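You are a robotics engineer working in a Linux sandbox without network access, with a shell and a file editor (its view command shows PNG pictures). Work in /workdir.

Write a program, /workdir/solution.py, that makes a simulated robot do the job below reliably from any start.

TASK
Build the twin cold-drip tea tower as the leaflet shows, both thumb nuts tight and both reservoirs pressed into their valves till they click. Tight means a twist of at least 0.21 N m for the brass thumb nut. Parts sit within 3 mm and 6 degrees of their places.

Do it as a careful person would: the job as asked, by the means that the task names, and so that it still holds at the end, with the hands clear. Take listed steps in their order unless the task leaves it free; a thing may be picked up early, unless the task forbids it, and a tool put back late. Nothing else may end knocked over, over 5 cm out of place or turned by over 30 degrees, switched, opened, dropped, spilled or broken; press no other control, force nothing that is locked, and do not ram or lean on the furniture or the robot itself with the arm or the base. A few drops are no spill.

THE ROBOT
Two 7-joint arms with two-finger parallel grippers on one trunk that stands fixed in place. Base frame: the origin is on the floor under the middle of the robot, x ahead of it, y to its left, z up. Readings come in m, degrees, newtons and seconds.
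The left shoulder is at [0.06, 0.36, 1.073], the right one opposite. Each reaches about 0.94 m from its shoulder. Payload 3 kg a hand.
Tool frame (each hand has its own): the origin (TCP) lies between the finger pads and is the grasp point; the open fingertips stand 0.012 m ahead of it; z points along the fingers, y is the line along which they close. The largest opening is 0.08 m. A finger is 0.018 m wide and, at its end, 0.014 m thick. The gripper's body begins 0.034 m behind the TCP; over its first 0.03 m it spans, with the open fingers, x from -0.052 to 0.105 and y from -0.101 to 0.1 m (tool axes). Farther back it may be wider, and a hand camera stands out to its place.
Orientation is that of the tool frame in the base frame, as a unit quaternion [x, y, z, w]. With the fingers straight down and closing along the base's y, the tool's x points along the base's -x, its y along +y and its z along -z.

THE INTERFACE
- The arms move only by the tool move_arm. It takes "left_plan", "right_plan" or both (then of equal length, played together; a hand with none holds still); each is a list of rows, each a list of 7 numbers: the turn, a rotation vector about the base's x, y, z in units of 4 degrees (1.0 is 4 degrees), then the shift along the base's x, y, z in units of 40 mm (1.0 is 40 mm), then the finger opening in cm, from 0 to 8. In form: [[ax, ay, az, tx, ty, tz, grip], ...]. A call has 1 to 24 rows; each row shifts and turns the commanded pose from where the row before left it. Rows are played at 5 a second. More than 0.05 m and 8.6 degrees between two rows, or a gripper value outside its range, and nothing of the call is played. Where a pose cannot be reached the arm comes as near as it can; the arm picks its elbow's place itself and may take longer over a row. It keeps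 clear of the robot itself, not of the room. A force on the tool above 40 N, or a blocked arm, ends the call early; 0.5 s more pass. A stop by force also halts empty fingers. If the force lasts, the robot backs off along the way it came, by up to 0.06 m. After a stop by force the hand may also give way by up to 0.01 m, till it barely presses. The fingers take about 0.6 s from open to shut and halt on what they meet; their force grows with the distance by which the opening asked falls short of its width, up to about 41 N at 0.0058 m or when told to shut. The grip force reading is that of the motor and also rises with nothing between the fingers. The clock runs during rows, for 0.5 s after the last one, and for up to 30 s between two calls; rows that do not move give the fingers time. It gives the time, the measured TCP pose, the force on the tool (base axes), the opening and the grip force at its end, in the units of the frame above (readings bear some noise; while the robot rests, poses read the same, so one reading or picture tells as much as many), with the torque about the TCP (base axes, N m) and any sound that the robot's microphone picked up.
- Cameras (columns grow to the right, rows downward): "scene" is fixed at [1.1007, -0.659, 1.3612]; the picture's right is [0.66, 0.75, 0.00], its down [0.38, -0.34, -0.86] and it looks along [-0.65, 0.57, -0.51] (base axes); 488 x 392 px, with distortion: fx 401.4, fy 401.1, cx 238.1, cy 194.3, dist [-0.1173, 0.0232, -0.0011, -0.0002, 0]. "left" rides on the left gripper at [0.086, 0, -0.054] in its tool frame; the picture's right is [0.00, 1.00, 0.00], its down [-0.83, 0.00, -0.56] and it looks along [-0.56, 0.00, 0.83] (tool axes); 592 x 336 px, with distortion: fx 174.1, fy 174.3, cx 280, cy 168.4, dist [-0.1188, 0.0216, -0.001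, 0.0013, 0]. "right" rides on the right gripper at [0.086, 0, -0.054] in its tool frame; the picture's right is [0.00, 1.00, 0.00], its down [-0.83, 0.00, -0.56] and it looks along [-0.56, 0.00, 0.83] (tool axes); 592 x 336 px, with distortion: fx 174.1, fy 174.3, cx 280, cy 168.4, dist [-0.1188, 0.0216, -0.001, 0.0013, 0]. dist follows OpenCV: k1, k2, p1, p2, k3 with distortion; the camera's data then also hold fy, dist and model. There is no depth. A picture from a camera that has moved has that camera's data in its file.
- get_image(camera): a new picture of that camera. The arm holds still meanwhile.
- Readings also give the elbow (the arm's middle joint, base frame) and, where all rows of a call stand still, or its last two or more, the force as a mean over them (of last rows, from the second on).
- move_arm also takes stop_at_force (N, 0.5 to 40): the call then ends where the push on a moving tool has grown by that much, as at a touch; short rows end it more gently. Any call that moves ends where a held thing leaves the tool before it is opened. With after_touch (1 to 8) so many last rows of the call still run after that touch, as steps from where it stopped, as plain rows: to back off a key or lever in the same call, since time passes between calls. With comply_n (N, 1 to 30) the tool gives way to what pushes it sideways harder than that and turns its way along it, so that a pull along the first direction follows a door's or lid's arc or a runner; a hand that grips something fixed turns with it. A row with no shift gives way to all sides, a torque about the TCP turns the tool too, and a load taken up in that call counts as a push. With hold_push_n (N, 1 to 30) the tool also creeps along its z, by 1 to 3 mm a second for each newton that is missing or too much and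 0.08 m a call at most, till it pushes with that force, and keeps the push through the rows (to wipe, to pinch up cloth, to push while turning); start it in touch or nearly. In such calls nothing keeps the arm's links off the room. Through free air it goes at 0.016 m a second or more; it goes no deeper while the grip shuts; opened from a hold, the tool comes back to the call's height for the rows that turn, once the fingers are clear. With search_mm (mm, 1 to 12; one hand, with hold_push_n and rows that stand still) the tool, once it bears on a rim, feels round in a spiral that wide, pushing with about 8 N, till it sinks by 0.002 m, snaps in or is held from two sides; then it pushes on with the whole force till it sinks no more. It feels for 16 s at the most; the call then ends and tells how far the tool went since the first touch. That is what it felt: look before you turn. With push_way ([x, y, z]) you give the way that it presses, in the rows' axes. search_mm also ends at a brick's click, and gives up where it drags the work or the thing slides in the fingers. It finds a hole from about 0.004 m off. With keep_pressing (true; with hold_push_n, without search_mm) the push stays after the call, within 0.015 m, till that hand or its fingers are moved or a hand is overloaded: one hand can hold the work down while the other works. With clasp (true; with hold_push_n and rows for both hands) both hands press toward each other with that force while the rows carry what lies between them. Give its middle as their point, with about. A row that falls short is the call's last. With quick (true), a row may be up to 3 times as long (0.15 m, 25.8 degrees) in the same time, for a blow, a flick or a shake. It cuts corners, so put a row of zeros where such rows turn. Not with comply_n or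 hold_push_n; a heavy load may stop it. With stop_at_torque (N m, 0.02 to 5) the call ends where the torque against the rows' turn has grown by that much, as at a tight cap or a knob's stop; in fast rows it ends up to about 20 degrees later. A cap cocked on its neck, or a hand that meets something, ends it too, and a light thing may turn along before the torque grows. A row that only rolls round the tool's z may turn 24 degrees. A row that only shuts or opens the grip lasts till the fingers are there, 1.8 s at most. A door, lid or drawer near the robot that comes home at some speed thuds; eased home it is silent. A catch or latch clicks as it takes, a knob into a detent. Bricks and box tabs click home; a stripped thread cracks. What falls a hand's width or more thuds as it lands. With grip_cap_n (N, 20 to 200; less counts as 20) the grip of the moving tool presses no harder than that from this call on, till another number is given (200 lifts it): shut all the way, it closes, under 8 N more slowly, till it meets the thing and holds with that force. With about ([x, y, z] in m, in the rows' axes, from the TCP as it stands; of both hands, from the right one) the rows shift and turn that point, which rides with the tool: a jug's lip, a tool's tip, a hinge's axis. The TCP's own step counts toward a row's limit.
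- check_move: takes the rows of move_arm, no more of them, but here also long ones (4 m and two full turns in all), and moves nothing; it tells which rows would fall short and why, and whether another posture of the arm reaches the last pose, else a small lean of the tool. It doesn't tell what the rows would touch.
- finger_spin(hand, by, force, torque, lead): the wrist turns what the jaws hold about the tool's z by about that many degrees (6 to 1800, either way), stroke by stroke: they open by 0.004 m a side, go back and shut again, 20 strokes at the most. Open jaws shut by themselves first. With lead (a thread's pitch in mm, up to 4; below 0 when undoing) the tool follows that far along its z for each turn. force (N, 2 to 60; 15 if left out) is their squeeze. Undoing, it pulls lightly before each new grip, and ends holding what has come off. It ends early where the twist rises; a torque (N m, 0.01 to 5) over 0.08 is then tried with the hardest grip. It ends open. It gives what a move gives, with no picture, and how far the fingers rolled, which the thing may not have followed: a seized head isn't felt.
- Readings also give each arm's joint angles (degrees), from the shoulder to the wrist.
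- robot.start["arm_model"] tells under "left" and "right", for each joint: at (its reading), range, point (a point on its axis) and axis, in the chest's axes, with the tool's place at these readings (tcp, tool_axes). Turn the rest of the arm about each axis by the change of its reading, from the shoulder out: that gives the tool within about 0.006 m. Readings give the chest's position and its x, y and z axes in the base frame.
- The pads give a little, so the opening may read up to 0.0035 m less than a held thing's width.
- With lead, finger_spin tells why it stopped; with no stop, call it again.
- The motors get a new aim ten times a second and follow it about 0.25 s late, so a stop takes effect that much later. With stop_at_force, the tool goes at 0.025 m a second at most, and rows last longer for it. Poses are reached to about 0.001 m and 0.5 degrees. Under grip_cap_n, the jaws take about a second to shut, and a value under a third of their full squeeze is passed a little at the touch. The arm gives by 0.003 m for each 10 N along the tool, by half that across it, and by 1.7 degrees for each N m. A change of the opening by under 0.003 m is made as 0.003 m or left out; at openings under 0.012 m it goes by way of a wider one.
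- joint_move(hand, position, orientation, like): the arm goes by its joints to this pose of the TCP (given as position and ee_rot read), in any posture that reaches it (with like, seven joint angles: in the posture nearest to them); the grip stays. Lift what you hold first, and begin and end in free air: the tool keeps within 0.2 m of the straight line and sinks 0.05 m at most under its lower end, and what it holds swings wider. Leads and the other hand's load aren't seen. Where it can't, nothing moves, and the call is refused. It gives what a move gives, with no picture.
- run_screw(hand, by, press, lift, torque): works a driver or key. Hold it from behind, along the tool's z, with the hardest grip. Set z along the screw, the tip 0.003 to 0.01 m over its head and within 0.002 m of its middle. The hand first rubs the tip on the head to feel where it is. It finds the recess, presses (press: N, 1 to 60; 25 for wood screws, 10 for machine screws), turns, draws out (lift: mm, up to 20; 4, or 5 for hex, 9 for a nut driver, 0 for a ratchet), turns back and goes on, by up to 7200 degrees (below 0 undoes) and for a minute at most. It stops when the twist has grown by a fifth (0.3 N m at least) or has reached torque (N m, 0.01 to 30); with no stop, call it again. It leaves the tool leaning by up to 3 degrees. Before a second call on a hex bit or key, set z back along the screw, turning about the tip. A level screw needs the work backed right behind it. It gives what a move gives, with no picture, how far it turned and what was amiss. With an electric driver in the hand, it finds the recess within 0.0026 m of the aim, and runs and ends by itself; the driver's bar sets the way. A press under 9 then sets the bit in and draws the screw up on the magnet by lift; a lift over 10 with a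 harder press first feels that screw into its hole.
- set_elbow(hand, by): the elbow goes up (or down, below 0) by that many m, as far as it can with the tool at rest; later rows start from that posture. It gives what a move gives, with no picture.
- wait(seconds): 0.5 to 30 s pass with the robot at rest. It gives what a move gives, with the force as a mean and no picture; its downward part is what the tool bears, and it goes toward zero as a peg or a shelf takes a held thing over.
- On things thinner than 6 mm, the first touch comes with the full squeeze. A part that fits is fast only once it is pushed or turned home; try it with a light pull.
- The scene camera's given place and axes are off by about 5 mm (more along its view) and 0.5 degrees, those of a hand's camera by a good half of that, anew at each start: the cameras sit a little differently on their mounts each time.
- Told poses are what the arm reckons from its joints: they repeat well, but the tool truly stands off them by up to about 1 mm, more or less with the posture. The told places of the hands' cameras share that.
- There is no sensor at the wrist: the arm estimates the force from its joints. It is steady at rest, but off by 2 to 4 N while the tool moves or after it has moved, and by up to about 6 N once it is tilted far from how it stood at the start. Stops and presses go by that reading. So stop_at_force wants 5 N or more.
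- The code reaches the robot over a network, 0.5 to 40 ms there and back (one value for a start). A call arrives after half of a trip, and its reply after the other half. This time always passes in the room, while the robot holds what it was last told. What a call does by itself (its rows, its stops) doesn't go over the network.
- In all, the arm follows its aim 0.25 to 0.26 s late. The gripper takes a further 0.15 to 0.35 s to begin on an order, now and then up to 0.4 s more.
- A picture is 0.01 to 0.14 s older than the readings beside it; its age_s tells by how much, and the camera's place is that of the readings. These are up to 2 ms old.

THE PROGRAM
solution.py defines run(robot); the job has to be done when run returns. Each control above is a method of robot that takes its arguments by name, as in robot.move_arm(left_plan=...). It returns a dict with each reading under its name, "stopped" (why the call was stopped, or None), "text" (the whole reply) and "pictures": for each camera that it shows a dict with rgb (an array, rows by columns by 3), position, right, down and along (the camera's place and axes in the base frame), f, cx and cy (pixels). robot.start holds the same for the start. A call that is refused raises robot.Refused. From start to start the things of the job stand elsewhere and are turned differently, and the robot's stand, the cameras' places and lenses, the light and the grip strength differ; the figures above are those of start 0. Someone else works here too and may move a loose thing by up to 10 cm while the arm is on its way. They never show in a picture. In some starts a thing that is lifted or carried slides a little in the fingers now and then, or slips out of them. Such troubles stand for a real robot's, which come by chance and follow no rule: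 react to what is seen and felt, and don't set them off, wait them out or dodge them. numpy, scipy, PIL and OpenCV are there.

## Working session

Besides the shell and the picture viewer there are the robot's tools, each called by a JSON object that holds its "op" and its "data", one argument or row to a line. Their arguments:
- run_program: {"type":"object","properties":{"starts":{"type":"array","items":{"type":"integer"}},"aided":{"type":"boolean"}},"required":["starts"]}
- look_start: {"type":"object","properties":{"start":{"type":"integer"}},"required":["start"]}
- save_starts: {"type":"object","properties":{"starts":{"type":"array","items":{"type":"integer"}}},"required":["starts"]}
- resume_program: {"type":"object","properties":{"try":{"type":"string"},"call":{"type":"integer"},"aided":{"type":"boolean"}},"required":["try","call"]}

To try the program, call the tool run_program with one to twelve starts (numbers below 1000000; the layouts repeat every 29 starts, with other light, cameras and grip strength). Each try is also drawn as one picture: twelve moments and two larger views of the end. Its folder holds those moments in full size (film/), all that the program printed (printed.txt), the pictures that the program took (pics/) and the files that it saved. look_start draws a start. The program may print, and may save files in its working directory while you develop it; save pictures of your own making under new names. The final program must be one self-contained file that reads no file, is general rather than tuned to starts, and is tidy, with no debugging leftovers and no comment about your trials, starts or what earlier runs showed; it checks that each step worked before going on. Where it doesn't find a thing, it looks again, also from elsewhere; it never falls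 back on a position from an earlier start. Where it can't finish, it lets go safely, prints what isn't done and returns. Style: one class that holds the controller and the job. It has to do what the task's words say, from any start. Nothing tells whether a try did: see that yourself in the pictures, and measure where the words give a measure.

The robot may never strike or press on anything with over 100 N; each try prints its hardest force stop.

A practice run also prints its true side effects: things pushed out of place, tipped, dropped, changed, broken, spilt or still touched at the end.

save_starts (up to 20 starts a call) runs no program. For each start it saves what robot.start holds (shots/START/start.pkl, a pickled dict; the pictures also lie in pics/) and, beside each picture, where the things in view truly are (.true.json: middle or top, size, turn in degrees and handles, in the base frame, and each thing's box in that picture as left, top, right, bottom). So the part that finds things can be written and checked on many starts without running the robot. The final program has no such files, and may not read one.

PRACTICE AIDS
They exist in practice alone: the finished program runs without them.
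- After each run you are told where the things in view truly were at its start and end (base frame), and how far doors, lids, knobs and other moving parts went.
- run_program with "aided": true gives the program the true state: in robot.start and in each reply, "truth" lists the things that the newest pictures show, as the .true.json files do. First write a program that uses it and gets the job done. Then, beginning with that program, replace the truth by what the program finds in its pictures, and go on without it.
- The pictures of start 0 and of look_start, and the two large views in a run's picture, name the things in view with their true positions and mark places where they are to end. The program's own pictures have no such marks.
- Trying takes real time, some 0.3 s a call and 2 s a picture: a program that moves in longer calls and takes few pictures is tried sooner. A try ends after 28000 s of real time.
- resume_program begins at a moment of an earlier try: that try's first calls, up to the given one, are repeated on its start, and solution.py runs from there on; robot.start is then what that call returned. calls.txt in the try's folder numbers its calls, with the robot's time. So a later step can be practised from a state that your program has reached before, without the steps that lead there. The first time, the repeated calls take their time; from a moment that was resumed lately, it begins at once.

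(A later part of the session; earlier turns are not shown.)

```bash
cd /workdir; cat src/c_see.py; cat src/z_dev.py
```

```text
    # ------------------------------------------------------------------ pictures

    def make_view(self, hand, picture, gap):
        """A picture with the pose that the tool had, which the camera's data give without noise."""
        u, _, vt = np.linalg.svd(np.c_[picture["right"], picture["down"], picture["along"]])
        axes = u @ vt @ CAMERA_AXES.T
        view = Record(hand=hand, R=axes, p=np.array(picture["position"]) - axes @ CAMERA_PLACE,
                      image=np.asarray(picture["rgb"], np.float32), shares=None, load=[], dist=picture["dist"],
                      lens=(picture["f"], picture.get("fy", picture["f"]), picture["cx"], picture["cy"]))
        view.free = np.zeros(view.image.shape[:2], np.uint8)
        view.free[3:-3, 3:-3] = 1
        mount = self.arms[hand].mount
        boxes = [((-0.034, 0.034), (y, y + 0.052), (-0.05, -0.033)) for y in (-0.104, -0.052, 0, 0.052)]
        for side in (-1, 1):
            boxes.append(((-0.01, 0.01), side * (gap / 2 + np.array([0, 0.016])), (-0.008, 0.0135)))
            boxes.append(((-0.012, 0.012), side * (gap / 2 + np.array([0.004, 0.029])), (-0.036, -0.006)))
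        for box in boxes:
            corners = np.array(np.meshgrid(*box)).reshape(3, -1).T
            pixels = self.pixels(view, (corners - mount.p) @ mount.R)
            hull = cv2.convexHull(np.round(pixels).astype(np.int32))
            cv2.fillConvexPoly(view.free, hull, 0)
        view.free = cv2.erode(view.free, np.ones((3, 3), np.uint8))
        return view

    def camera(self, view):
        mount = self.arms[view.hand].mount
        return Record(p=view.p + view.R @ mount.p, R=view.R @ mount.R)

    @staticmethod
    def pixels(view, rays):
        """Where points given in the camera's axes lie in the picture."""
        depth = np.maximum(rays[..., 2], np.hypot(rays[..., 0], rays[..., 1]) / 3 + 1e-6)
        x, y = rays[..., 0] / depth, rays[..., 1] / depth
        k1, k2, p1, p2, k3 = view.dist
        r2 = x * x + y * y
        k = 1 + r2 * (k1 + r2 * (k2 + r2 * k3))
        return np.stack([view.lens[0] * (x * k + 2 * p1 * x * y + p2 * (r2 + 2 * x * x)) + view.lens[2],
                         view.lens[1] * (y * k + p1 * (r2 + 2 * y * y) + 2 * p2 * x * y) + view.lens[3]], -1)

    def project(self, view, points):
        camera = self.camera(view)
        return self.pixels(view, (points - camera.p) @ camera.R)

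    @staticmethod
    def sample(image, pixels, how=cv2.INTER_LINEAR):
        return cv2.remap(image, np.atleast_3d(pixels).reshape(len(pixels), -1, 2).astype(np.float32), None, how)

    def colour_shares(self, view):
        """For each named colour, how likely each pixel is to have it."""
        if view.shares is None:
            logs = np.log(cv2.GaussianBlur(view.image, (0, 0), 0.6) + 8)
            features = np.dstack([logs[..., 1], logs[..., 0] - logs[..., 1], logs[..., 2] - logs[..., 1]])
            on_table = self.project(view, np.mgrid[0.27:0.95:0.01, -0.26:0.3:0.01, TABLE:TABLE + 1].T.reshape(-1, 3))
            seen = self.sample(features, on_table)[self.sample(view.free, on_table, cv2.INTER_NEAREST) > 0]
            table = np.median(seen, 0)
            for _ in range(3):
                table = np.median(seen[np.argsort((np.abs(seen - table) / [5, 1, 1.5]).max(1))[:len(seen) // 2]], 0)
            likely = {name: np.exp(-0.5 * (((features - table - np.float32(mean)) / np.float32(spread)) ** 2).sum(2))
                      for name, (mean, spread) in COLOURS.items()}
            total = sum(likely.values()) + 0.02
            view.shares = {name: (value / total).astype(np.float16) for name, value in likely.items()}
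        return view.shares

    # ------------------------------------------------------------------ finding parts

    def candidates(self, model, views, count, solids=(), known=()):
        """The known poses and the places on the table whose colours fit the model best, as (score, pose)."""
        step = 0.002
        grid = np.moveaxis(np.mgrid[0.16:1.02:step, -0.34:0.48:step].astype(np.float32), 0, -1)
        layers = {}
        for probe in model.probes:
            if (probe.colours, probe.z) in layers:
                continue
            points = np.dstack([grid, np.full(grid.shape[:2], model.top + probe.z, np.float32)])
            total, weights = 0.0, 1e-3
            for view in views:
                pixels, eye = self.project(view, points), self.camera(view).p
                share = sum(self.colour_shares(view)[name].astype(np.float32) for name in probe.colours.split())
                steep = (eye[2] - points[..., 2]) / np.linalg.norm(points - eye, axis=2)
                weight = self.sample(view.free, pixels, cv2.INTER_NEAREST) * steep ** 3
                total, weights = total + weight * self.sample(share, pixels), weights + weight
            layers[probe.colours, probe.z] = (total / weights).astype(np.float32)
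        best, best_yaw = np.zeros(grid.shape[:2]), np.zeros(grid.shape[:2])
        for yaw in getattr(model, "yaws", [0]):
            score = 1.0
            for probe in model.probes:
                cells = np.round(probe.points @ placed(UP, yaw).R[:2, :2].T / step).astype(int)
                size = np.abs(cells).max(0)
                kernel = np.zeros(2 * size + 1, np.float32)
                np.add.at(kernel, tuple((cells + size).T), 1 / len(cells))
                share = cv2.filter2D(layers[probe.colours, probe.z], -1, kernel, borderType=cv2.BORDER_CONSTANT)
                score = score * np.clip(share if probe.wanted else 1 - share, 0.02, 1)
            best_yaw[score > best] = yaw
            best = np.maximum(best, score)
        if solids:
            best[distances(np.dstack([grid, np.zeros(best.shape)]), solids).min(2) < 0.004] = 0
        found = [(1.5 * best[np.linalg.norm(grid - pose.p[:2], axis=2) < 0.006].max(initial=0), pose) for pose in known]
        for _ in range(count):
            cell = np.unravel_index(best.argmax(), best.shape)
            pose = placed([*grid[cell], model.top], best_yaw[cell])
            found.append((best[cell], pose))
            half_length, radius = getattr(model, "room", (0.0, 0.03))
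            along, across = np.abs((grid - grid[cell]) @ pose.R[:2, :2]).transpose(2, 0, 1)
            best[np.hypot(np.maximum(along - half_length, 0), across) < radius] = 0
        return found

    # ------------------------------------------------------------------ fitting outlines

    @staticmethod
    def outline_points(outline, eye):
        """Points on an outline as seen from eye, with their tangents, outward normals and element numbers."""
        rows = []
        for number, element in enumerate(outline):
            sight = eye - element.at
            if sight[2] > getattr(element, "steepest", np.inf) * (np.hypot(*sight[:2]) + 1e-6):
                continue
            if element.form == "dots":
                points, along, outward = element.points, element.along, element.outward
            elif element.form == "line":
                span = element.b - element.a
                count = int(np.clip(80 * np.linalg.norm(span) / np.linalg.norm(sight - element.a - span / 2), 4, 70))
                points = element.a + np.outer((np.arange(count) + 0.5) / count, span)
                along, outward = np.tile(span, (count, 1)), np.tile(element.a + element.b, (count, 1))
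            elif element.form == "ring":
                count = int(np.clip(550 * element.r / np.linalg.norm(sight), 10, 120))
                angles = np.arange(count) * 2 * np.pi / count
                outward = np.c_[np.cos(angles), np.sin(angles), 0 * angles]
                near = outward @ sight > element.r
                outward = outward[{"all": near | True, "near": near, "far": ~near,
                                   "top": near | (sight[2] > 0), "bottom": near | (sight[2] < 0)}[element.half]]
                points, along = element.r * outward, np.cross(UP, outward)
            else:
                away = np.hypot(*sight[:2])
                if away < 1.5 * element.r:
                    continue
                subtended = np.arctan2(away, sight[2] - element.height) - np.arctan2(away, sight[2])
                count = int(np.clip(87 * subtended, 1, 50))
                angles = np.arctan2(sight[1], sight[0]) + np.repeat([-1, 1], count) * np.arccos(element.r / away)
                outward = np.c_[np.cos(angles), np.sin(angles), 0 * angles]
                heights = (np.arange(count) + 0.5) / count * element.height
                points, along = element.r * outward + np.outer(np.tile(heights, 2), UP), np.tile(UP, (2 * count, 1))
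            rows.append(np.c_[points + element.at, along, outward, np.full(len(points), number)])
        rows = np.vstack(rows)
        return rows[:, :3], rows[:, 3:6], rows[:, 6:9], rows[:, 9].astype(int)

    def visible_outline(self, view, outline, pose, solids):
        """The outline's points in the part's frame that this view shows, with their normals in the picture."""
        eye = self.camera(view).p
        local, along, outward, number = self.outline_points(outline, (eye - pose.p) @ pose.R)
        points = local @ pose.R.T + pose.p
        pixels = self.project(view, points)
        normal = (self.project(view, points + 1e-4 * along @ pose.R.T) - pixels)[:, ::-1] * (1, -1)
        normal /= np.linalg.norm(normal, axis=1)[:, None] + 1e-12
        normal *= np.sign(((self.project(view, points + 1e-4 * outward @ pose.R.T) - pixels) * normal).sum(1))[:, None]
        seen = self.sample(view.free, pixels, cv2.INTER_NEAREST)[:, 0] > 0
        rays = points[:, None] + (eye - points)[:, None] * np.linspace(0.03, 0.9, 60)[:, None]
        for columns, margin in ((solids, -0.0015), (view.load, 0.0015)):
            if columns and seen.any():
                seen[seen] = distances(rays[seen], columns, True).min((1, 2)) > margin
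        shade = np.array([element.shade for element in outline])[number]
        return Record(view=view, local=local[seen], normal=normal[seen], number=number[seen], shade=shade[seen])

    def contrast(self, track, pixels, offsets):
        """The colour step across each outline point, moved along its normal by each of the offsets."""
        along = track.normal[:, None, ::-1] * (0.8, -0.8)
        spots = pixels[:, None] + offsets[:, None] * track.normal[:, None]
        step = sum(sign * self.sample(track.view.image, spots - sign * 0.5 * track.normal[:, None] + k * along,
                                      cv2.INTER_CUBIC) for sign in (1, -1) for k in (-1, 0, 1)) / 3
        return np.linalg.norm(step, axis=2) * (track.shade[:, None] * step.sum(2) >= 0)

    def nearest_edges(self, track, pixels, reach):
        """How far along its normal each point's edge lies, in pixels, and how strong that edge is."""
        offsets = np.arange(-reach - 0.5, reach + 0.51, 0.25)
        step = self.contrast(track, pixels, offsets)
        peaks = (step[:, 1:-1] >= step[:, :-2]) & (step[:, 1:-1] > step[:, 2:])
        worth = peaks * np.sqrt(step[:, 1:-1]) * np.exp(-0.5 * (offsets[1:-1] / reach) ** 2)
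        best, rows = worth.argmax(1) + 1, np.arange(len(step))
        a, b, c = (step[rows, best + k] for k in (-1, 0, 1))
        between = np.clip(0.125 * (a - c) / np.minimum(a - 2 * b + c, -1e-6), -0.125, 0.125)
        return offsets[best] + between, b * peaks.any(1)

    def best_shift(self, tracks, pose, search):
        """Of these shifts of the part, the one that lays its outline on the strongest edges."""
        score, turns = np.zeros(len(search)), Rotation.from_rotvec(search[:, 3:]).as_matrix()
        for track in tracks:
            points = np.einsum("hij,pj->phi", turns, track.local @ pose.R.T, optimize=True) + search[:, :3] + pose.p
            pixels = self.project(track.view, points)
            across, down = (self.sample(cv2.Sobel(track.view.image, -1, *order, scale=0.125), pixels)
                            for order in ((1, 0), (0, 1)))
            step = across * np.float32(track.normal[:, :1, None]) + down * np.float32(track.normal[:, 1:, None])
            step = np.linalg.norm(step, axis=2) * (track.shade[:, None] * step.sum(2) <= 0)
            score += (step / (step + 9) * self.sample(track.view.free, pixels, cv2.INTER_NEAREST)).sum(0)
        return search[score.argmax()]

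    def fit(self, outline, views, guess, spread, solids=(), search=None, calibrate=None):
        """Fits an outline to the views. spread is how far the pose may be off the guess (3 shifts, 3 turns).

        search holds shifts to try first. With calibrate (six such spreads) the camera mounts are fitted too.
        The result's quality is the share of the visible outline that lies on an edge; support is its length.
        """
        pose = Record(p=guess.p.copy(), R=guess.R.copy(), quality=0.0, support=0, shown=0,
                      growth=np.zeros(len(outline)))
        hands = sorted({view.hand for view in views}) if calibrate else []
        spreads = np.r_[spread, np.tile(calibrate or [], len(hands))].reshape(-1, 6) * np.repeat([1, np.pi / 180], 3)
        spreads = np.r_[spreads.ravel(), [0.1 if element.form == "dots" else 0.4 for element in outline]]
        state = np.zeros(len(spreads))
        for stage, reach in enumerate((5, 4, 3, 2, 1.5, 1.5) if calibrate else (2.5, 2, 1.5, 1.25, 1.25)):
            if stage in (0, 2):
                tracks = [self.visible_outline(view, outline, pose, solids) for view in views]
                tracks = [track for track in tracks if len(track.local) > 3]
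                if not tracks:
                    return pose
            if stage == 0 and search is not None:
                state[:6] = self.best_shift(tracks, pose, search)
                pose.p, pose.R = pose.p + state[:3], turn(state[3:6]) @ pose.R
            rows, errors, strengths, cells = [], [], [], []
            for number, track in enumerate(tracks):
                view, points = track.view, track.local @ pose.R.T + pose.p
                pixels = self.project(view, points)
                growth = state[-len(outline):][track.number]
                error, strength = self.nearest_edges(track, pixels + growth[:, None] * track.normal, reach)
                slope = ((self.project(view, points[:, None] + 1e-5 * np.eye(3)) - pixels[:, None])
                         * track.normal[:, None]).sum(2) / 1e-5
                blocks = [slope, np.cross(points - pose.p, slope)]
                for hand in hands:
                    blocks += [-(hand == view.hand) * block @ view.R
                               for block in (slope, np.cross(points - self.camera(view).p, slope))]
                rows.append(np.hstack(blocks + [np.eye(len(outline))[track.number]]))
                errors.append(error)
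                strengths.append(strength)
                cells.append(pixels // 2 @ (1, 1000) + 1e6 * number)
            rows, errors, strengths = np.vstack(rows), np.concatenate(errors), np.concatenate(strengths)
            change = np.zeros(len(state))
            for _ in range(4):
                left = errors - rows @ change
                weights = strengths ** 2 / (strengths ** 2 + 80) / (1 + (left / (0.35 * reach)) ** 2) ** 2 / 0.7 ** 2
                information = rows.T @ (weights[:, None] * rows) + np.diag(spreads ** -2.0)
                change = np.linalg.solve(information, rows.T @ (weights * errors) - state / spreads ** 2)
            state += change
            pose.p, pose.R = pose.p + change[:3], turn(change[3:6]) @ pose.R
            for k, hand in enumerate(hands, 1):
                mount = self.arms[hand].mount
                mount.p, mount.R = mount.p + change[6 * k:6 * k + 3], turn(change[6 * k + 3:6 * k + 6]) @ mount.R
        on_edge = (np.abs(left) < 0.5) & (strengths > 5)
        pose.quality, pose.shown = on_edge.mean(), len(on_edge)
        pose.support = len(set(np.concatenate(cells)[on_edge]))
        pose.growth = state[-len(outline):]
        return pose

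    def imprint(self, view, outline, pose):
        """The edges that the picture really shows of a part, as an outline by which to know it again."""
        track = self.visible_outline(view, outline, pose, ())
        points, growth = track.local @ pose.R.T + pose.p, pose.growth[track.number]
        pixels, axes = self.project(view, points), self.camera(view).R[:, :2]
        error, strength = self.nearest_edges(track, pixels + growth[:, None] * track.normal, 1.25)
        outward, along = track.normal @ axes.T, track.normal[:, ::-1] * (1, -1) @ axes.T
        scale = ((self.project(view, points + 1e-5 * outward) - pixels) * track.normal).sum(1) / 1e-5
        points += outward * ((growth + error) / scale)[:, None] - pose.p
        points, along, outward = (rows[strength > 4] @ pose.R for rows in (points, along, outward))
        return [Record(form="dots", at=np.zeros(3), points=points, along=along, outward=outward, shade=0)]




import pickle, time, base64, zlib, traceback, sys
np.set_printoptions(precision=2,suppress=True,linewidth=200)
NAMES={'beaker':'glass beaker','shelf':'tower shelf','brew glass':'amber brew glass','filter':'white filter','spacer':'brass spacer','nut':'brass thumb nut','valve':'black drip valve','reservoir':'blue reservoir','lid':'wooden lid'}
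class Proxy:
    def __init__(s,r,n): s.r=r;s.n=n;s.start=r.start;s.Refused=r.Refused;s.calls=[];s.pic=None;s.truth=None;s.hard=None
    def __getattr__(s,name):
        f=getattr(s.r,name)
        def g(**k):
            res=f(**k);s.n+=1
            if name=='get_image': s.pic=res['pictures'][k['camera']];s.truth=res.get('truth')
            else:
                s.calls.append((s.n,name,k,{a:b for a,b in res.items() if a not in('pictures','text','truth')}))
                extra=[l for l in res['text'].split('\n') if not l.startswith(('t:','left','right','chest','truth','stops so far')) and not(l.startswith('hardest press') and l==getattr(s,'hard',None))]
                s.hard=([l for l in extra if l.startswith('hardest press')]+[s.hard])[0]
                if extra and not(len(extra)==1 and res['stopped'] and 'as much as was asked' in res['stopped']): print('   #%d %s:'%(s.n,name),' | '.join(extra)[:400])
            return res
        return g
def ang(R): return Rotation.from_matrix(R).as_rotvec(degrees=True)
def middle(kind,pose): return pose.p-pose.R[:,2]*KINDS[kind].solids[-1][2]/2
class Dev(TeaTower):
    def __init__(s,robot,state=None):
        st=pickle.loads(zlib.decompress(base64.b64decode(state))) if state else None
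        s.log=[];s.views={};s.t0=time.time();s.said={}
        robot=Proxy(robot,st['n'] if st else 0)
        super().__init__(robot)if not st else None
        if st:
            s.robot=robot;s.reading={**st['reading'],**robot.start};s.__dict__.update(st['vars'])
    def snap(s,tag):
        v={k:x for k,x in vars(s).items() if k not in('robot','reading','log','views','t0','survey')}
        pickle.dump(dict(n=s.robot.n,vars=v,reading={k:x for k,x in s.reading.items() if k not in('pictures','truth')},tag=tag),open('state_%03d.pkl'%s.robot.n,'wb'))
    def make_view(s,hand,picture,gap):
        v=super().make_view(hand,picture,gap);v.id=s.robot.n
        s.views[v.id]=(hand,{k:x for k,x in picture.items() if k!='rgb'},gap,s.robot.truth)
        return v
    def look(s,arm):
        p,a=arm.p.copy(),np.array(arm.angles,float);v=super().look(arm)
        s.log.append(dict(what='look',id=v.id,by=sys._getframe(1).f_code.co_name,sent=(p,a),got=(v.p,arm.angles),held=arm.held and pickle.loads(pickle.dumps(arm.held)),elbow=s.reading[arm.hand+'_elbow'],joints=s.reading[arm.hand+'_joint angles'],
            loose=pickle.loads(pickle.dumps(s.loose)),seats=pickle.loads(pickle.dumps(s.seats)),tower=s.tower,mount=pickle.loads(pickle.dumps(arm.mount))))
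        for t in s.robot.truth or []:
            kind=[k for k in NAMES if NAMES[k]==t['name']]
            if not kind or s.work_area is None: continue
            kind=kind[0];known=[middle(kind,p.pose) for p in s.loose if p.kind==kind]+[middle(kind,s.seat_pose(x)) for x in s.seats if x.kind==kind and x.filled]+[middle(kind,carried(v,arm.held.grip)) for _ in [0] if arm.held and arm.held.kind==kind]
            d=min([np.linalg.norm(k-t['centre']) for k in known],default=1)
            key=(kind,*np.round(np.array(t['centre'])*200))
            if (d>0.011 or t['tilt']>4) and key not in s.said and not(kind=='nut' and t['centre'][2]>0.97):
                s.said[key]=1;print('  !TRUTH #%d'%v.id,kind,t['centre'],'tilt',t['tilt'],'off %.0f'%(d*1e3))
        return v
    def check_grip(s,arm,view):
        g=arm.held.grip;super().check_grip(arm,view);h=arm.held;w=carried(view,h.grip);m=middle(h.kind,w)
        T=[t for t in s.robot.truth or [] if t['name']==NAMES[h.kind]]
        t=min(T,key=lambda t:np.linalg.norm(m-t['centre'])) if T else None
        ch=np.linalg.norm(g.p-h.grip.p)>5e-4 or np.linalg.norm(ang(g.R@h.grip.R.T))>1
        print('   %s #%d'%('!SLID' if ch else 'grip',view.id),(h.grip.p*1e3).round(1),'tilt %.1f'%np.degrees(np.arccos(min(1,w.R[2,2]))),'w%.1f'%(1e3*s.reading[arm.hand+'_grip_width']),*(('true-belief',((t['centre']-m)@view.R*1e3).round(1),'tilt',t['tilt']) if t else ()))
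    def fit(s,outline,views,guess,spread,solids=(),search=None,calibrate=None):
        mounts={h:Record(p=a.mount.p.copy(),R=a.mount.R.copy()) for h,a in s.arms.items()}
        r=super().fit(outline,views,guess,spread,solids,search,calibrate)
        by=sys._getframe(1).f_code.co_name
        by=by.replace('measure_grip','grip')
        if by=='locate': by=sys._getframe(2).f_code.co_name+'.locate'
        if not by.startswith(('<list','find_parts.','follow_shelf','sighting')) and views:
            s.log.append(dict(what='fit',by=by,outline=outline,views=[(v.id,v.p,v.R,v.load) for v in views],guess=Record(p=guess.p,R=guess.R),spread=spread,solids=solids,search=search,calibrate=calibrate,result=r,mounts=mounts))
            print('     %-12s #%d'%(by,views[-1].id),'p',(r.p*1000).round(1),'d',((r.p-guess.p)*1000).round(1),ang(r.R@guess.R.T).round(2),'q%.2f n%d'%(r.quality,r.support))
        return r
    def lower(s,arm,height,step,force=6,**k):
        z=arm.p[2];r=super().lower(arm,height,step,force,**k)
        print('   lower #%d %.1f->%.1f at %.1f %s'%(s.robot.n,z*1e3,height*1e3,s.told_position(arm)[2]*1e3,'TOUCH' if r else ''),'F',s.reading[arm.hand+'_wrist_force'],'M',s.reading[arm.hand+'_moment'],*(['w%.1f'%(1e3*s.reading[arm.hand+'_grip_width'])]))
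        return r
    def set_fingers(s,arm,o,*a,**k):
        w=super().set_fingers(arm,o,*a,**k);print('   fingers %.1f -> %.1f gf %s'%(o*1e3,w*1e3,s.reading[arm.hand+'_grasp_force']));return w
    def survey(s,*a):
        super().survey(*a)
        print('SURVEY #%d tower'%s.robot.n,(s.tower.p*1000).round(1),round(heading(s.tower),2),' '.join('%s%s(%.0f,%.0f|%.2f)'%(p.kind[:4],'~'*int(fallen(p.pose)),*p.pose.p[:2]*1000,p.quality) for p in s.loose))
        for h,a in s.arms.items(): print(' mount',h,(a.mount.p-CAMERA_PLACE)*1000,ang(a.mount.R@CAMERA_AXES.T))
    def next_move(s):
        s.snap(('step',))
        if sum(x.filled for x in s.seats)>=STOP: return False
        return super().next_move()
    def approach(s,P,*a):
        g=P.grasp;print('TAKE #%d t%.0f real%.0f'%(s.robot.n,s.reading['t'],time.time()-s.t0),P.part.kind,P.arm.hand,(P.part.pose.p*1000).round(),'tilt',g.tilt,'along %.0f aside %.0f'%(g.along*1e3,g.aside*1e3),'roll',g.roll,'yaws %.0f %.0f'%(P.take_yaw,getattr(P,'put_yaw',0)),'gap %.1f'%(P.gap*1000),'spot %s'%(P.spot.p*1e3).round() if P.spot else '')
        return super().approach(P,*a)
    def insert(s,arm,goal,yaw,e):
        print('   home %.1f'%(1e3*s.holding_pose(arm,goal,yaw)[0][2]));g=super().insert(arm,goal,yaw,e)
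        if g is not goal: print('   !goal moved',(g.p-goal.p)*1e3)
        return g
    def feel(s,arm,rows,force):
        r=super().feel(arm,rows,force)
        if sys._getframe(1).f_code.co_name=='thread': print('   thread #%d rows %d z %.1f %s'%(s.robot.n,len(rows),s.told_position(arm)[2]*1e3,'TOUCH' if r else ''),'F',s.reading[arm.hand+'_wrist_force'],'M',s.reading[arm.hand+'_moment'])
        return r
    def inspect(s,arm,seat,goal):
        super().inspect(arm,seat,goal)
        if seat.askew: print('   !ASKEW',seat.askew.p*1e3)
    def untwist(s,arm):
        j=s.reading[arm.hand+'_joint angles'];n=s.robot.n;super().untwist(arm)
        if s.robot.n>n: print('   untwist #%d'%s.robot.n,arm.hand,j,'->',s.reading[arm.hand+'_joint angles'],s.reading[arm.hand+'_elbow'])
    def fit_in(s,arm,seat,yaw):
        s.snap(('fit_in',arm.hand,[i for i,x in enumerate(s.seats) if x is seat][0],yaw));print(' FIT #%d'%s.robot.n,seat.kind,seat.x);return super().fit_in(arm,seat,yaw)
    def free_hands(s):
        s.snap(('setback',));return super().free_hands()
    def twist_borne(s,arm,yaw):
        n=len(s.robot.calls);r=super().twist_borne(arm,yaw);print('  TWIST %.2f'%r,[c[3][arm.hand+'_moment'][2] for c in s.robot.calls[n:]],[round(1e3*c[3][arm.hand+'_grip_width'],1) for c in s.robot.calls[n+7:]]);return r
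    def descend(s,arm,p,a):
        n=s.robot.n;t=s.reading['t'];super().descend(arm,p,a)
        if s.robot.n>n+1: print('   guarded descent #%d %.1fs'%(s.robot.n,s.reading['t']-t))
    def tighten(s,arm,seat):
        if SKIP: seat.fast=True;return
        super().tighten(arm,seat);print('  NUT short %.1f z %.1f'%(seat.short*1e3,arm.p[2]*1e3),seat.fast)
def run(robot):
    d=Dev(robot,STATE)
    try:
        tag=pickle.loads(zlib.decompress(base64.b64decode(STATE)))['tag'] if STATE else ('setback',)
        if 'experiment' in globals(): experiment(d,tag)
        else:
            if tag[0]=='fit_in': d.fit_in(d.arms[tag[1]],d.seats[tag[2]],tag[3])
            if tag[0]!='setback':
                sv=d.survey
                def once(): d.survey=sv
                d.survey=once
            d.build()
    except Exception: traceback.print_exc(file=sys.stdout)
    print('END #%d t%.0f real%.0f'%(d.robot.n,d.reading['t'],time.time()-d.t0),'filled',sum(x.filled for x in d.seats))
    pickle.dump(dict(log=d.log,views=d.views,calls=d.robot.calls),open('log.pkl','wb'))
```

```bash
cd /workdir; head -300 src/b_move.py
```

```text
class TeaTower:
    def __init__(self, robot):
        self.robot = robot
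        self.reading = robot.start
        self.arms = {hand: self.make_arm(hand, side) for hand, side in zip(HANDS, (1, -1))}
        self.tower = None
        self.leaflet = None
        self.loose = []
        self.holders = []
        self.holes = []
        self.work_area = None
        self.misses = []
        self.bumps = []
        self.heard = []
        self.sweeps = 0
        self.seats = [Record(kind=kind, step=step, x=x, top=top, entry=entry, short=short, guide=guide,
                             filled=False, fast=not short, askew=None, doubted=False, tries=0)
                      for step, (kind, places, top, entry, short, guide) in enumerate(STEPS) for x in places]

    def make_arm(self, hand, side):
        arm = Record(hand=hand, side=side, held=None, parked=False, offsets=[], level=0.0,
                     shoulder=self.reading["chest position"] + np.array(self.reading["arm_model"][hand]["point"][1]),
                     p=np.array(self.reading[hand + "_position"]), opening=0.08,
                     angles=angles_of(Rotation.from_quat(self.reading[hand + "_ee_rot"]).as_matrix(), 0),
                     mount=Record(p=CAMERA_PLACE.copy(), R=CAMERA_AXES.copy()))
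        across, levels = np.linspace(-0.092, 0.092, 19), np.linspace(-0.1, -0.044, 6)
        shell = np.vstack([beads([-1, 1], across, levels, 0.01), beads([0], across, levels[-1:], 0.01),
                           beads([0], across[[0, -1]], levels[:-1], 0.01)])
        middle, back = 1 - np.abs(shell[:, 1]) / 0.092, np.minimum((-0.034 - shell[:, 2]) / 0.055, 1)
        shell[:, 0] *= 0.009 + 0.003 * middle + (0.005 + 0.006 * middle) * back
        around = np.arange(20) * np.pi / 10
        arm.body = np.vstack([
            shell,
            beads([-0.048, -0.04], np.linspace(-0.012, 0.012, 5), np.linspace(-0.076, -0.044, 5), 0.005),
            [[0.092, 0, -0.064, 0.021]], np.linspace([0.03, 0, -0.1, 0.008], [0.08, 0, -0.07, 0.008], 6),
            [[0.035 * np.cos(a), 0.035 * np.sin(a), z, 0.011] for a in around for z in (-0.116, -0.135, -0.155)],
            *(np.linspace([0.032 * x, 0, z, 0.016], [0.017 * x, 0.085 * side, z, 0.016], 9)
              for x in (-1, 1) for z in (-0.119, -0.141)),
            beads([0], [0.085 * side], [-0.119, -0.141], 0.016),
            beads([-0.01, 0.01], np.linspace(-0.04, -0.09, 6) * side, [-0.11], 0.01)])
        return arm

    # ------------------------------------------------------------------ moving

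    def rows(self, arm, position=None, angles=None, step=0.045):
        """The rows of a straight move from where the arm was last sent."""
        position = arm.p if position is None else np.array(position, float)
        angles = arm.angles if angles is None else np.array(angles, float)
        count = int(max(1, np.ceil(np.linalg.norm(position - arm.p) / step),
                        np.ceil(np.linalg.norm(angles - arm.angles) / 8)))
        axes = attitude(np.linspace(arm.angles, angles, count + 1))
        turns = Rotation.from_matrix(axes[1:] @ axes[:-1].transpose(0, 2, 1)).as_rotvec(degrees=True)
        shift = (position - arm.p) / count
        arm.p, arm.angles = position, angles
        return [[*map(float, np.r_[vector / 4, shift / 0.04]), 100 * arm.opening] for vector in turns]

    def note(self, reply):
        self.reading = reply
        if reply.get("heard"):
            self.heard.append(str(reply["heard"]))

    def play(self, plans, rest=0, **options):
        """Plays each hand's rows, then rest rows that stand still. Returns why it was stopped, or None."""
        length = max(map(len, plans.values())) + rest
        for first in range(0, length, 24):
            chunk = {hand + "_plan": (rows + [[0.0] * 6 + [100 * self.arms[hand].opening]] * length)[
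                first:min(first + 24, length)] for hand, rows in plans.items()}
            starts = {hand: self.told_position(self.arms[hand]) for hand in plans}
            self.note(self.robot.move_arm(**chunk, **options))
            stopped = self.reading["stopped"]
            if stopped:
                for hand in plans:
                    self.resync(self.arms[hand])
                    if "blocked" in stopped:
                        self.back_off(self.arms[hand], starts[hand])
                return stopped
        return None

    def back_off(self, arm, start):
        way = start - arm.p
        rows = self.rows(arm, arm.p + way * min(1.0, 0.06 / (np.linalg.norm(way) + 1e-6)), step=0.015)
        self.note(self.robot.move_arm(**{arm.hand + "_plan": rows}))

    def told_position(self, arm):
        return np.array(self.reading[arm.hand + "_position"]) - (np.mean(arm.offsets, 0) if arm.offsets else 0)

    def told_angles(self, arm, axes=None):
        """The tool's angles; the joints tell how far round the wrist is wound."""
        joints = self.reading[arm.hand + "_joint angles"]
        axes = Rotation.from_quat(self.reading[arm.hand + "_ee_rot"]).as_matrix() if axes is None else axes
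        return angles_of(axes, arm.side * (joints[6] - joints[0] - joints[2]))

    def resync(self, arm):
        """Takes over the measured pose where it differs from the expected one by more than its noise."""
        position, angles = self.told_position(arm), self.told_angles(arm)
        arm.p = position if np.linalg.norm((position - arm.p)[:2]) > 0.003 else np.r_[arm.p[:2], position[2]]
        if np.abs(angles - arm.angles).max() > 2:
            arm.angles = angles

    def move(self, arm, rows, rest=0, **options):
        """Plays rows that should meet nothing."""
        self.check(arm, self.play({arm.hand: rows}, rest, **options))
        if (np.linalg.norm(self.told_position(arm) - arm.p) > 0.015
                or np.abs(self.told_angles(arm) - arm.angles).max() > 8):
            self.resync(arm)
            self.check(arm, "it fell short")

    def check(self, arm, stopped):
        if stopped and arm.held and "left the tool" in stopped:
            self.set_fingers(arm, 0)
            self.check_hold(arm)
        if stopped:
            self.bumps.append(Record(hand=arm.hand, p=arm.p, angles=arm.angles))
            raise Setback(f"the {arm.hand} arm's move ended early ({stopped})")

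    def go(self, arm, position=None, angles=None, step=0.045, rest=0):
        """A straight move through free air."""
        self.move(arm, self.rows(arm, position, angles, step), rest)

    def set_fingers(self, arm, opening):
        arm.opening = float(np.clip(opening, 0, 0.08))
        self.play({arm.hand: []}, 3)
        return self.reading[arm.hand + "_grip_width"]

    def look(self, arm):
        """A picture from the resting arm; it also tells exactly where the tool stands."""
        picture = self.robot.get_image(camera=arm.hand)["pictures"][arm.hand]
        view = self.make_view(arm.hand, picture, self.reading[arm.hand + "_grip_width"])
        arm.offsets.append(self.reading[arm.hand + "_position"] - view.p)
        arm.p, arm.angles = view.p.copy(), self.told_angles(arm, view.R)
        if arm.held:
            view.load = self.solids_of(arm.held.kind, carried(view, arm.held.grip))
        return view

    def travel_height(self, arm, angles):
        """The height of the tool at which it and its load pass over everything."""
        tool = Record(p=np.zeros(3), R=attitude(angles))
        spheres = self.hand_spheres(arm, 0.08)
        hang = (spheres[:, 3] - spheres[:, :3] @ tool.R[2]).max()
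        if arm.held:
            hang = max(hang, *(-solid[8] for solid in self.solids_of(arm.held.kind, carried(tool, arm.held.grip))))
        return max([ROD_TOP + 0.01] + [seat.top for seat in self.seats if seat.filled]) + 0.025 + hang

    def within_reach(self, arm, position, angles):
        """This position, drawn toward the shoulder as far as the arm needs, or ahead as far as the elbow does."""
        position, axes = np.array(position, float), attitude(angles)
        while self.wrist(arm, position, axes).elbow[1] > ELBOW_Y and position[0] < 0.55:
            position[0] += 0.005
        while self.wrist(arm, position, axes).stretch > 0.7145:
            position[:2] += 0.005 * (arm.shoulder - position)[:2]
        return position

    def bent_rows(self, arm, start, end, angles, step=0.04):
        """Rows along the line from start to end, bent where it leaves the arm's reach."""
        count = int(max(np.linalg.norm(end - start) / step, np.linalg.norm(angles - arm.angles) / 7.8)) + 1
        stations = zip(np.linspace(start, end, count + 1)[1:], np.linspace(arm.angles, angles, count + 1)[1:])
        return [row for place, turned in stations
                for row in self.rows(arm, self.within_reach(arm, place, turned), turned)]

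    def travel(self, arm, position, angles):
        """Goes to a pose from above, by way of a height that clears everything."""
        other = self.arms[HANDS[arm.hand == "left"]]
        if not other.parked:
            self.park(other)
        arm.parked = False
        height = max(self.travel_height(arm, arm.angles), self.travel_height(arm, angles))
        self.rise(arm, height)
        above = np.r_[position[:2], max(height, position[2])]
        descent = above[2] - position[2] > 0.001
        self.cross(arm, above, angles, 0 if descent else 3)
        if descent:
            self.untwist(arm)
            self.descend(arm, position, angles)

    def cross(self, arm, position, angles, rest=0):
        """Moves high above the table; the left arm goes in stages, between which its elbow is kept off the wall."""
        span = max(np.linalg.norm(position - arm.p) / 0.16, np.linalg.norm(angles - arm.angles) / 60)
        count = int(span) + 1 if arm.hand == "left" else 1
        stages = zip(np.linspace(arm.p, position, count + 1)[1:], np.linspace(arm.angles, angles, count + 1)[1:])
        for number, (place, turned) in enumerate(stages, 1):
            self.move(arm, self.bent_rows(arm, arm.p, place, turned), rest * (number == count))
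            if number < count:
                self.untwist(arm)

    def descend(self, arm, position, angles):
        """Goes down to a pose: briskly while there is room all round, then under a force guard."""
        obstacles, roomy, axes = self.obstacles(), np.array(position, float), attitude(angles)
        opening = max(arm.opening, self.reading[arm.hand + "_grip_width"])
        while roomy[2] < arm.p[2] - 0.01 and self.gaps(arm, roomy, axes, opening, obstacles, []).min() < 0.012:
            roomy[2] += 0.01
        tight = roomy[2] > position[2]
        self.move(arm, self.bent_rows(arm, arm.p, roomy, angles, 0.035), 0 if tight else 3)
        if tight:
            self.move(arm, self.bent_rows(arm, roomy, position, angles, 0.005), 2, stop_at_force=10)

    def rise(self, arm, height):
        if arm.p[2] < height - 0.003:
            self.move(arm, self.bent_rows(arm, arm.p, np.r_[arm.p[:2], height], arm.angles))

    def untwist(self, arm):
        """Undoes the twist that the upper arm gathers from move to move and that would swing the elbow out."""
        joints, axes = list(self.reading[arm.hand + "_joint angles"]), attitude(arm.angles)
        if abs(joints[2]) > 18 or self.reading[arm.hand + "_elbow"][1] > ELBOW_Y + 0.01:
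            reach = self.wrist(arm, arm.p, axes).centre - arm.shoulder
            joints[0], joints[2] = float(-arm.side * np.degrees(np.arctan2(reach[1], reach[0]))), 0.0
            self.note(self.robot.joint_move(hand=arm.hand, position=arm.p.tolist(), like=joints,
                                            orientation=Rotation.from_matrix(axes).as_quat().tolist()))

    def park(self, arm):
        self.rise(arm, self.travel_height(arm, arm.angles))
        self.cross(arm, PARKED[arm.hand], np.zeros(3))
        self.untwist(arm)
        arm.parked = True

    # ------------------------------------------------------------------ keeping clear

    @staticmethod
    def wrist(arm, position, axes):
        """Where the wrist and the elbow stand for a tool pose, with the elbow up."""
        down = axes[:, 2]
        forearm = outward = (position - 0.207 * down - arm.shoulder) * (1, 1, 0)
        for _ in range(3):
            out = forearm + 0.8 * outward / np.linalg.norm(outward)
            out = out - down * (out @ down)
            out /= np.linalg.norm(out)
            centre = position - 0.207 * down - 0.088 * out
            stretch = np.linalg.norm(centre - arm.shoulder)
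            line = (centre - arm.shoulder) / stretch
            lift = (UP - line * line[2]) / np.hypot(*line[:2])
            bend = np.arccos(min(1.0, (stretch ** 2 + 0.3928 ** 2 - 0.3266 ** 2) / (2 * stretch * 0.3928)))
            forearm = line * np.cos(bend + 0.2116) - lift * np.sin(bend + 0.2116)
        return Record(centre=centre, out=out, left=np.cross(out, down), forearm=forearm, stretch=stretch,
                      elbow=centre - 0.3928 * (line * np.cos(bend) - lift * np.sin(bend)))

    @staticmethod
    def hand_spheres(arm, opening):
        fingers = [beads([-0.005, 0.005], side * (opening / 2 + np.array(ys)), zs, 0.005) for side in (-1, 1)
                   for ys, zs in (((0.005, 0.011), (0.007, -0.002)), ((0.016,), (-0.011,)), ((0.022,), (-0.02, -0.03)))]
        return np.vstack([arm.body] + fingers)

    def solids_of(self, kind, pose):
        solids, yaw, axis = [], heading(pose), pose.R[:, 2]
        for radius, top, bottom in KINDS[kind].solids:
            if fallen(pose):
                middle, half = pose.p - axis * (top + bottom) / 2, (bottom - top) / 2
                long, high = np.array([[half, radius], [radius, half]]) @ (np.hypot(*axis[:2]), abs(axis[2]))
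                solids.append(column(middle, middle[2] + high, 0, (long, radius), yaw, middle[2] - high))
            else:
                half = (0.13, 0.026) if kind == "shelf" else (0.0, 0.0)
                solids.append(column(pose.p, pose.p[2] - top, radius, half, yaw, pose.p[2] - bottom))
        return solids

    def seat_pose(self, seat):
        place = self.tower.p + self.tower.R[:, 0] * seat.x
        return placed([*place[:2], seat.top], heading(self.tower))

    def tower_solids(self, without=()):
        """The tower as built so far, but for the parts in these seats."""
        solids = [column(self.tower.p, BASE_TOP - 0.001, 0, (0.135, 0.055), heading(self.tower))]
        for side in (-1, 1):
            rod = self.tower.p + self.tower.R[:, 0] * side * ROD_X
            solids += [column(rod, ROD_TOP, 0.004), column(rod, 0.851, 0.0086)]
        return solids + [solid for seat in self.seats if seat.filled and all(seat is not other for other in without)
                         for solid in self.solids_of(seat.kind, self.seat_pose(seat))]

    def loose_solids(self, *without):
        return [solid for part in self.loose if all(part is not other for other in without)
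                for solid in self.solids_of(part.kind, part.pose)]

    def obstacles(self, *without):
        foot, behind, yaw = self.leaflet.p, self.leaflet.R[:, 1], heading(self.leaflet)
        sheet = column(foot, TABLE, 0, (0.22, SHEET[0]), yaw, slope=SHEET[1] / SHEET[0])
        wall = column(foot + behind * 0.72, 2.0, 0, (1.0, 0.5), yaw)
        return [sheet, wall] + self.tower_solids() + self.loose_solids(*without) + self.holders

    def gaps(self, arm, position, axes, opening, obstacles, own):
        """The clearance of the hand and forearm from each obstacle; own is the part between the fingers."""
        wrist, hand, body = self.wrist(arm, position, axes), self.hand_spheres(arm, opening), len(arm.body)
        centres = np.vstack([hand[:, :3] @ axes.T + position,
                             wrist.centre + LINKS[:, :3] @ [wrist.out, -wrist.forearm, -arm.side * wrist.left]])
        radii = np.r_[hand[:, 3], LINKS[:, 3]][:, None]
        centres[body:len(hand), 2] += 0.002
        return np.r_[(distances(centres, obstacles) - radii).min(0),
                     (distances(centres[:body], own + [column(position, TABLE, 1.0)]) - radii[:body]).min(0)]

    def strain(self, arm, position, angles, opening, obstacles, own):
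        """A cost for the tool standing here, and the least clearance."""
        axes = attitude(angles)
        wrist = self.wrist(arm, position, axes)
        bearing = np.degrees(np.arctan2(*(position - arm.shoulder)[1::-1]))
        spin = np.degrees(np.arctan2(axes[:, 1] @ wrist.out, axes[:, 1] @ wrist.left))
        spin = arm.side * (angles[0] - bearing + (bearing - spin - angles[0] + 180) % 360 - 180)
        crossing = PARKED[HANDS[arm.hand == "left"]] - position
        skew = abs(wrist.forearm @ wrist.left)
        if (wrist.stretch > 0.714 or wrist.forearm @ wrist.out < -0.3 or skew > 0.35 or not -200 <= spin <= 110
                or np.hypot(*crossing[:2]) < 0.3 or -arm.side * crossing[1] < 0.16
                or np.hypot(*(wrist.centre - arm.shoulder)[:2]) < 0.225):
            return np.inf, -np.inf
        raised = self.wrist(arm, np.r_[position[:2], 1.12], axes)
        if raised.elbow[1] > ELBOW_Y or raised.forearm @ raised.out < -0.4:
```

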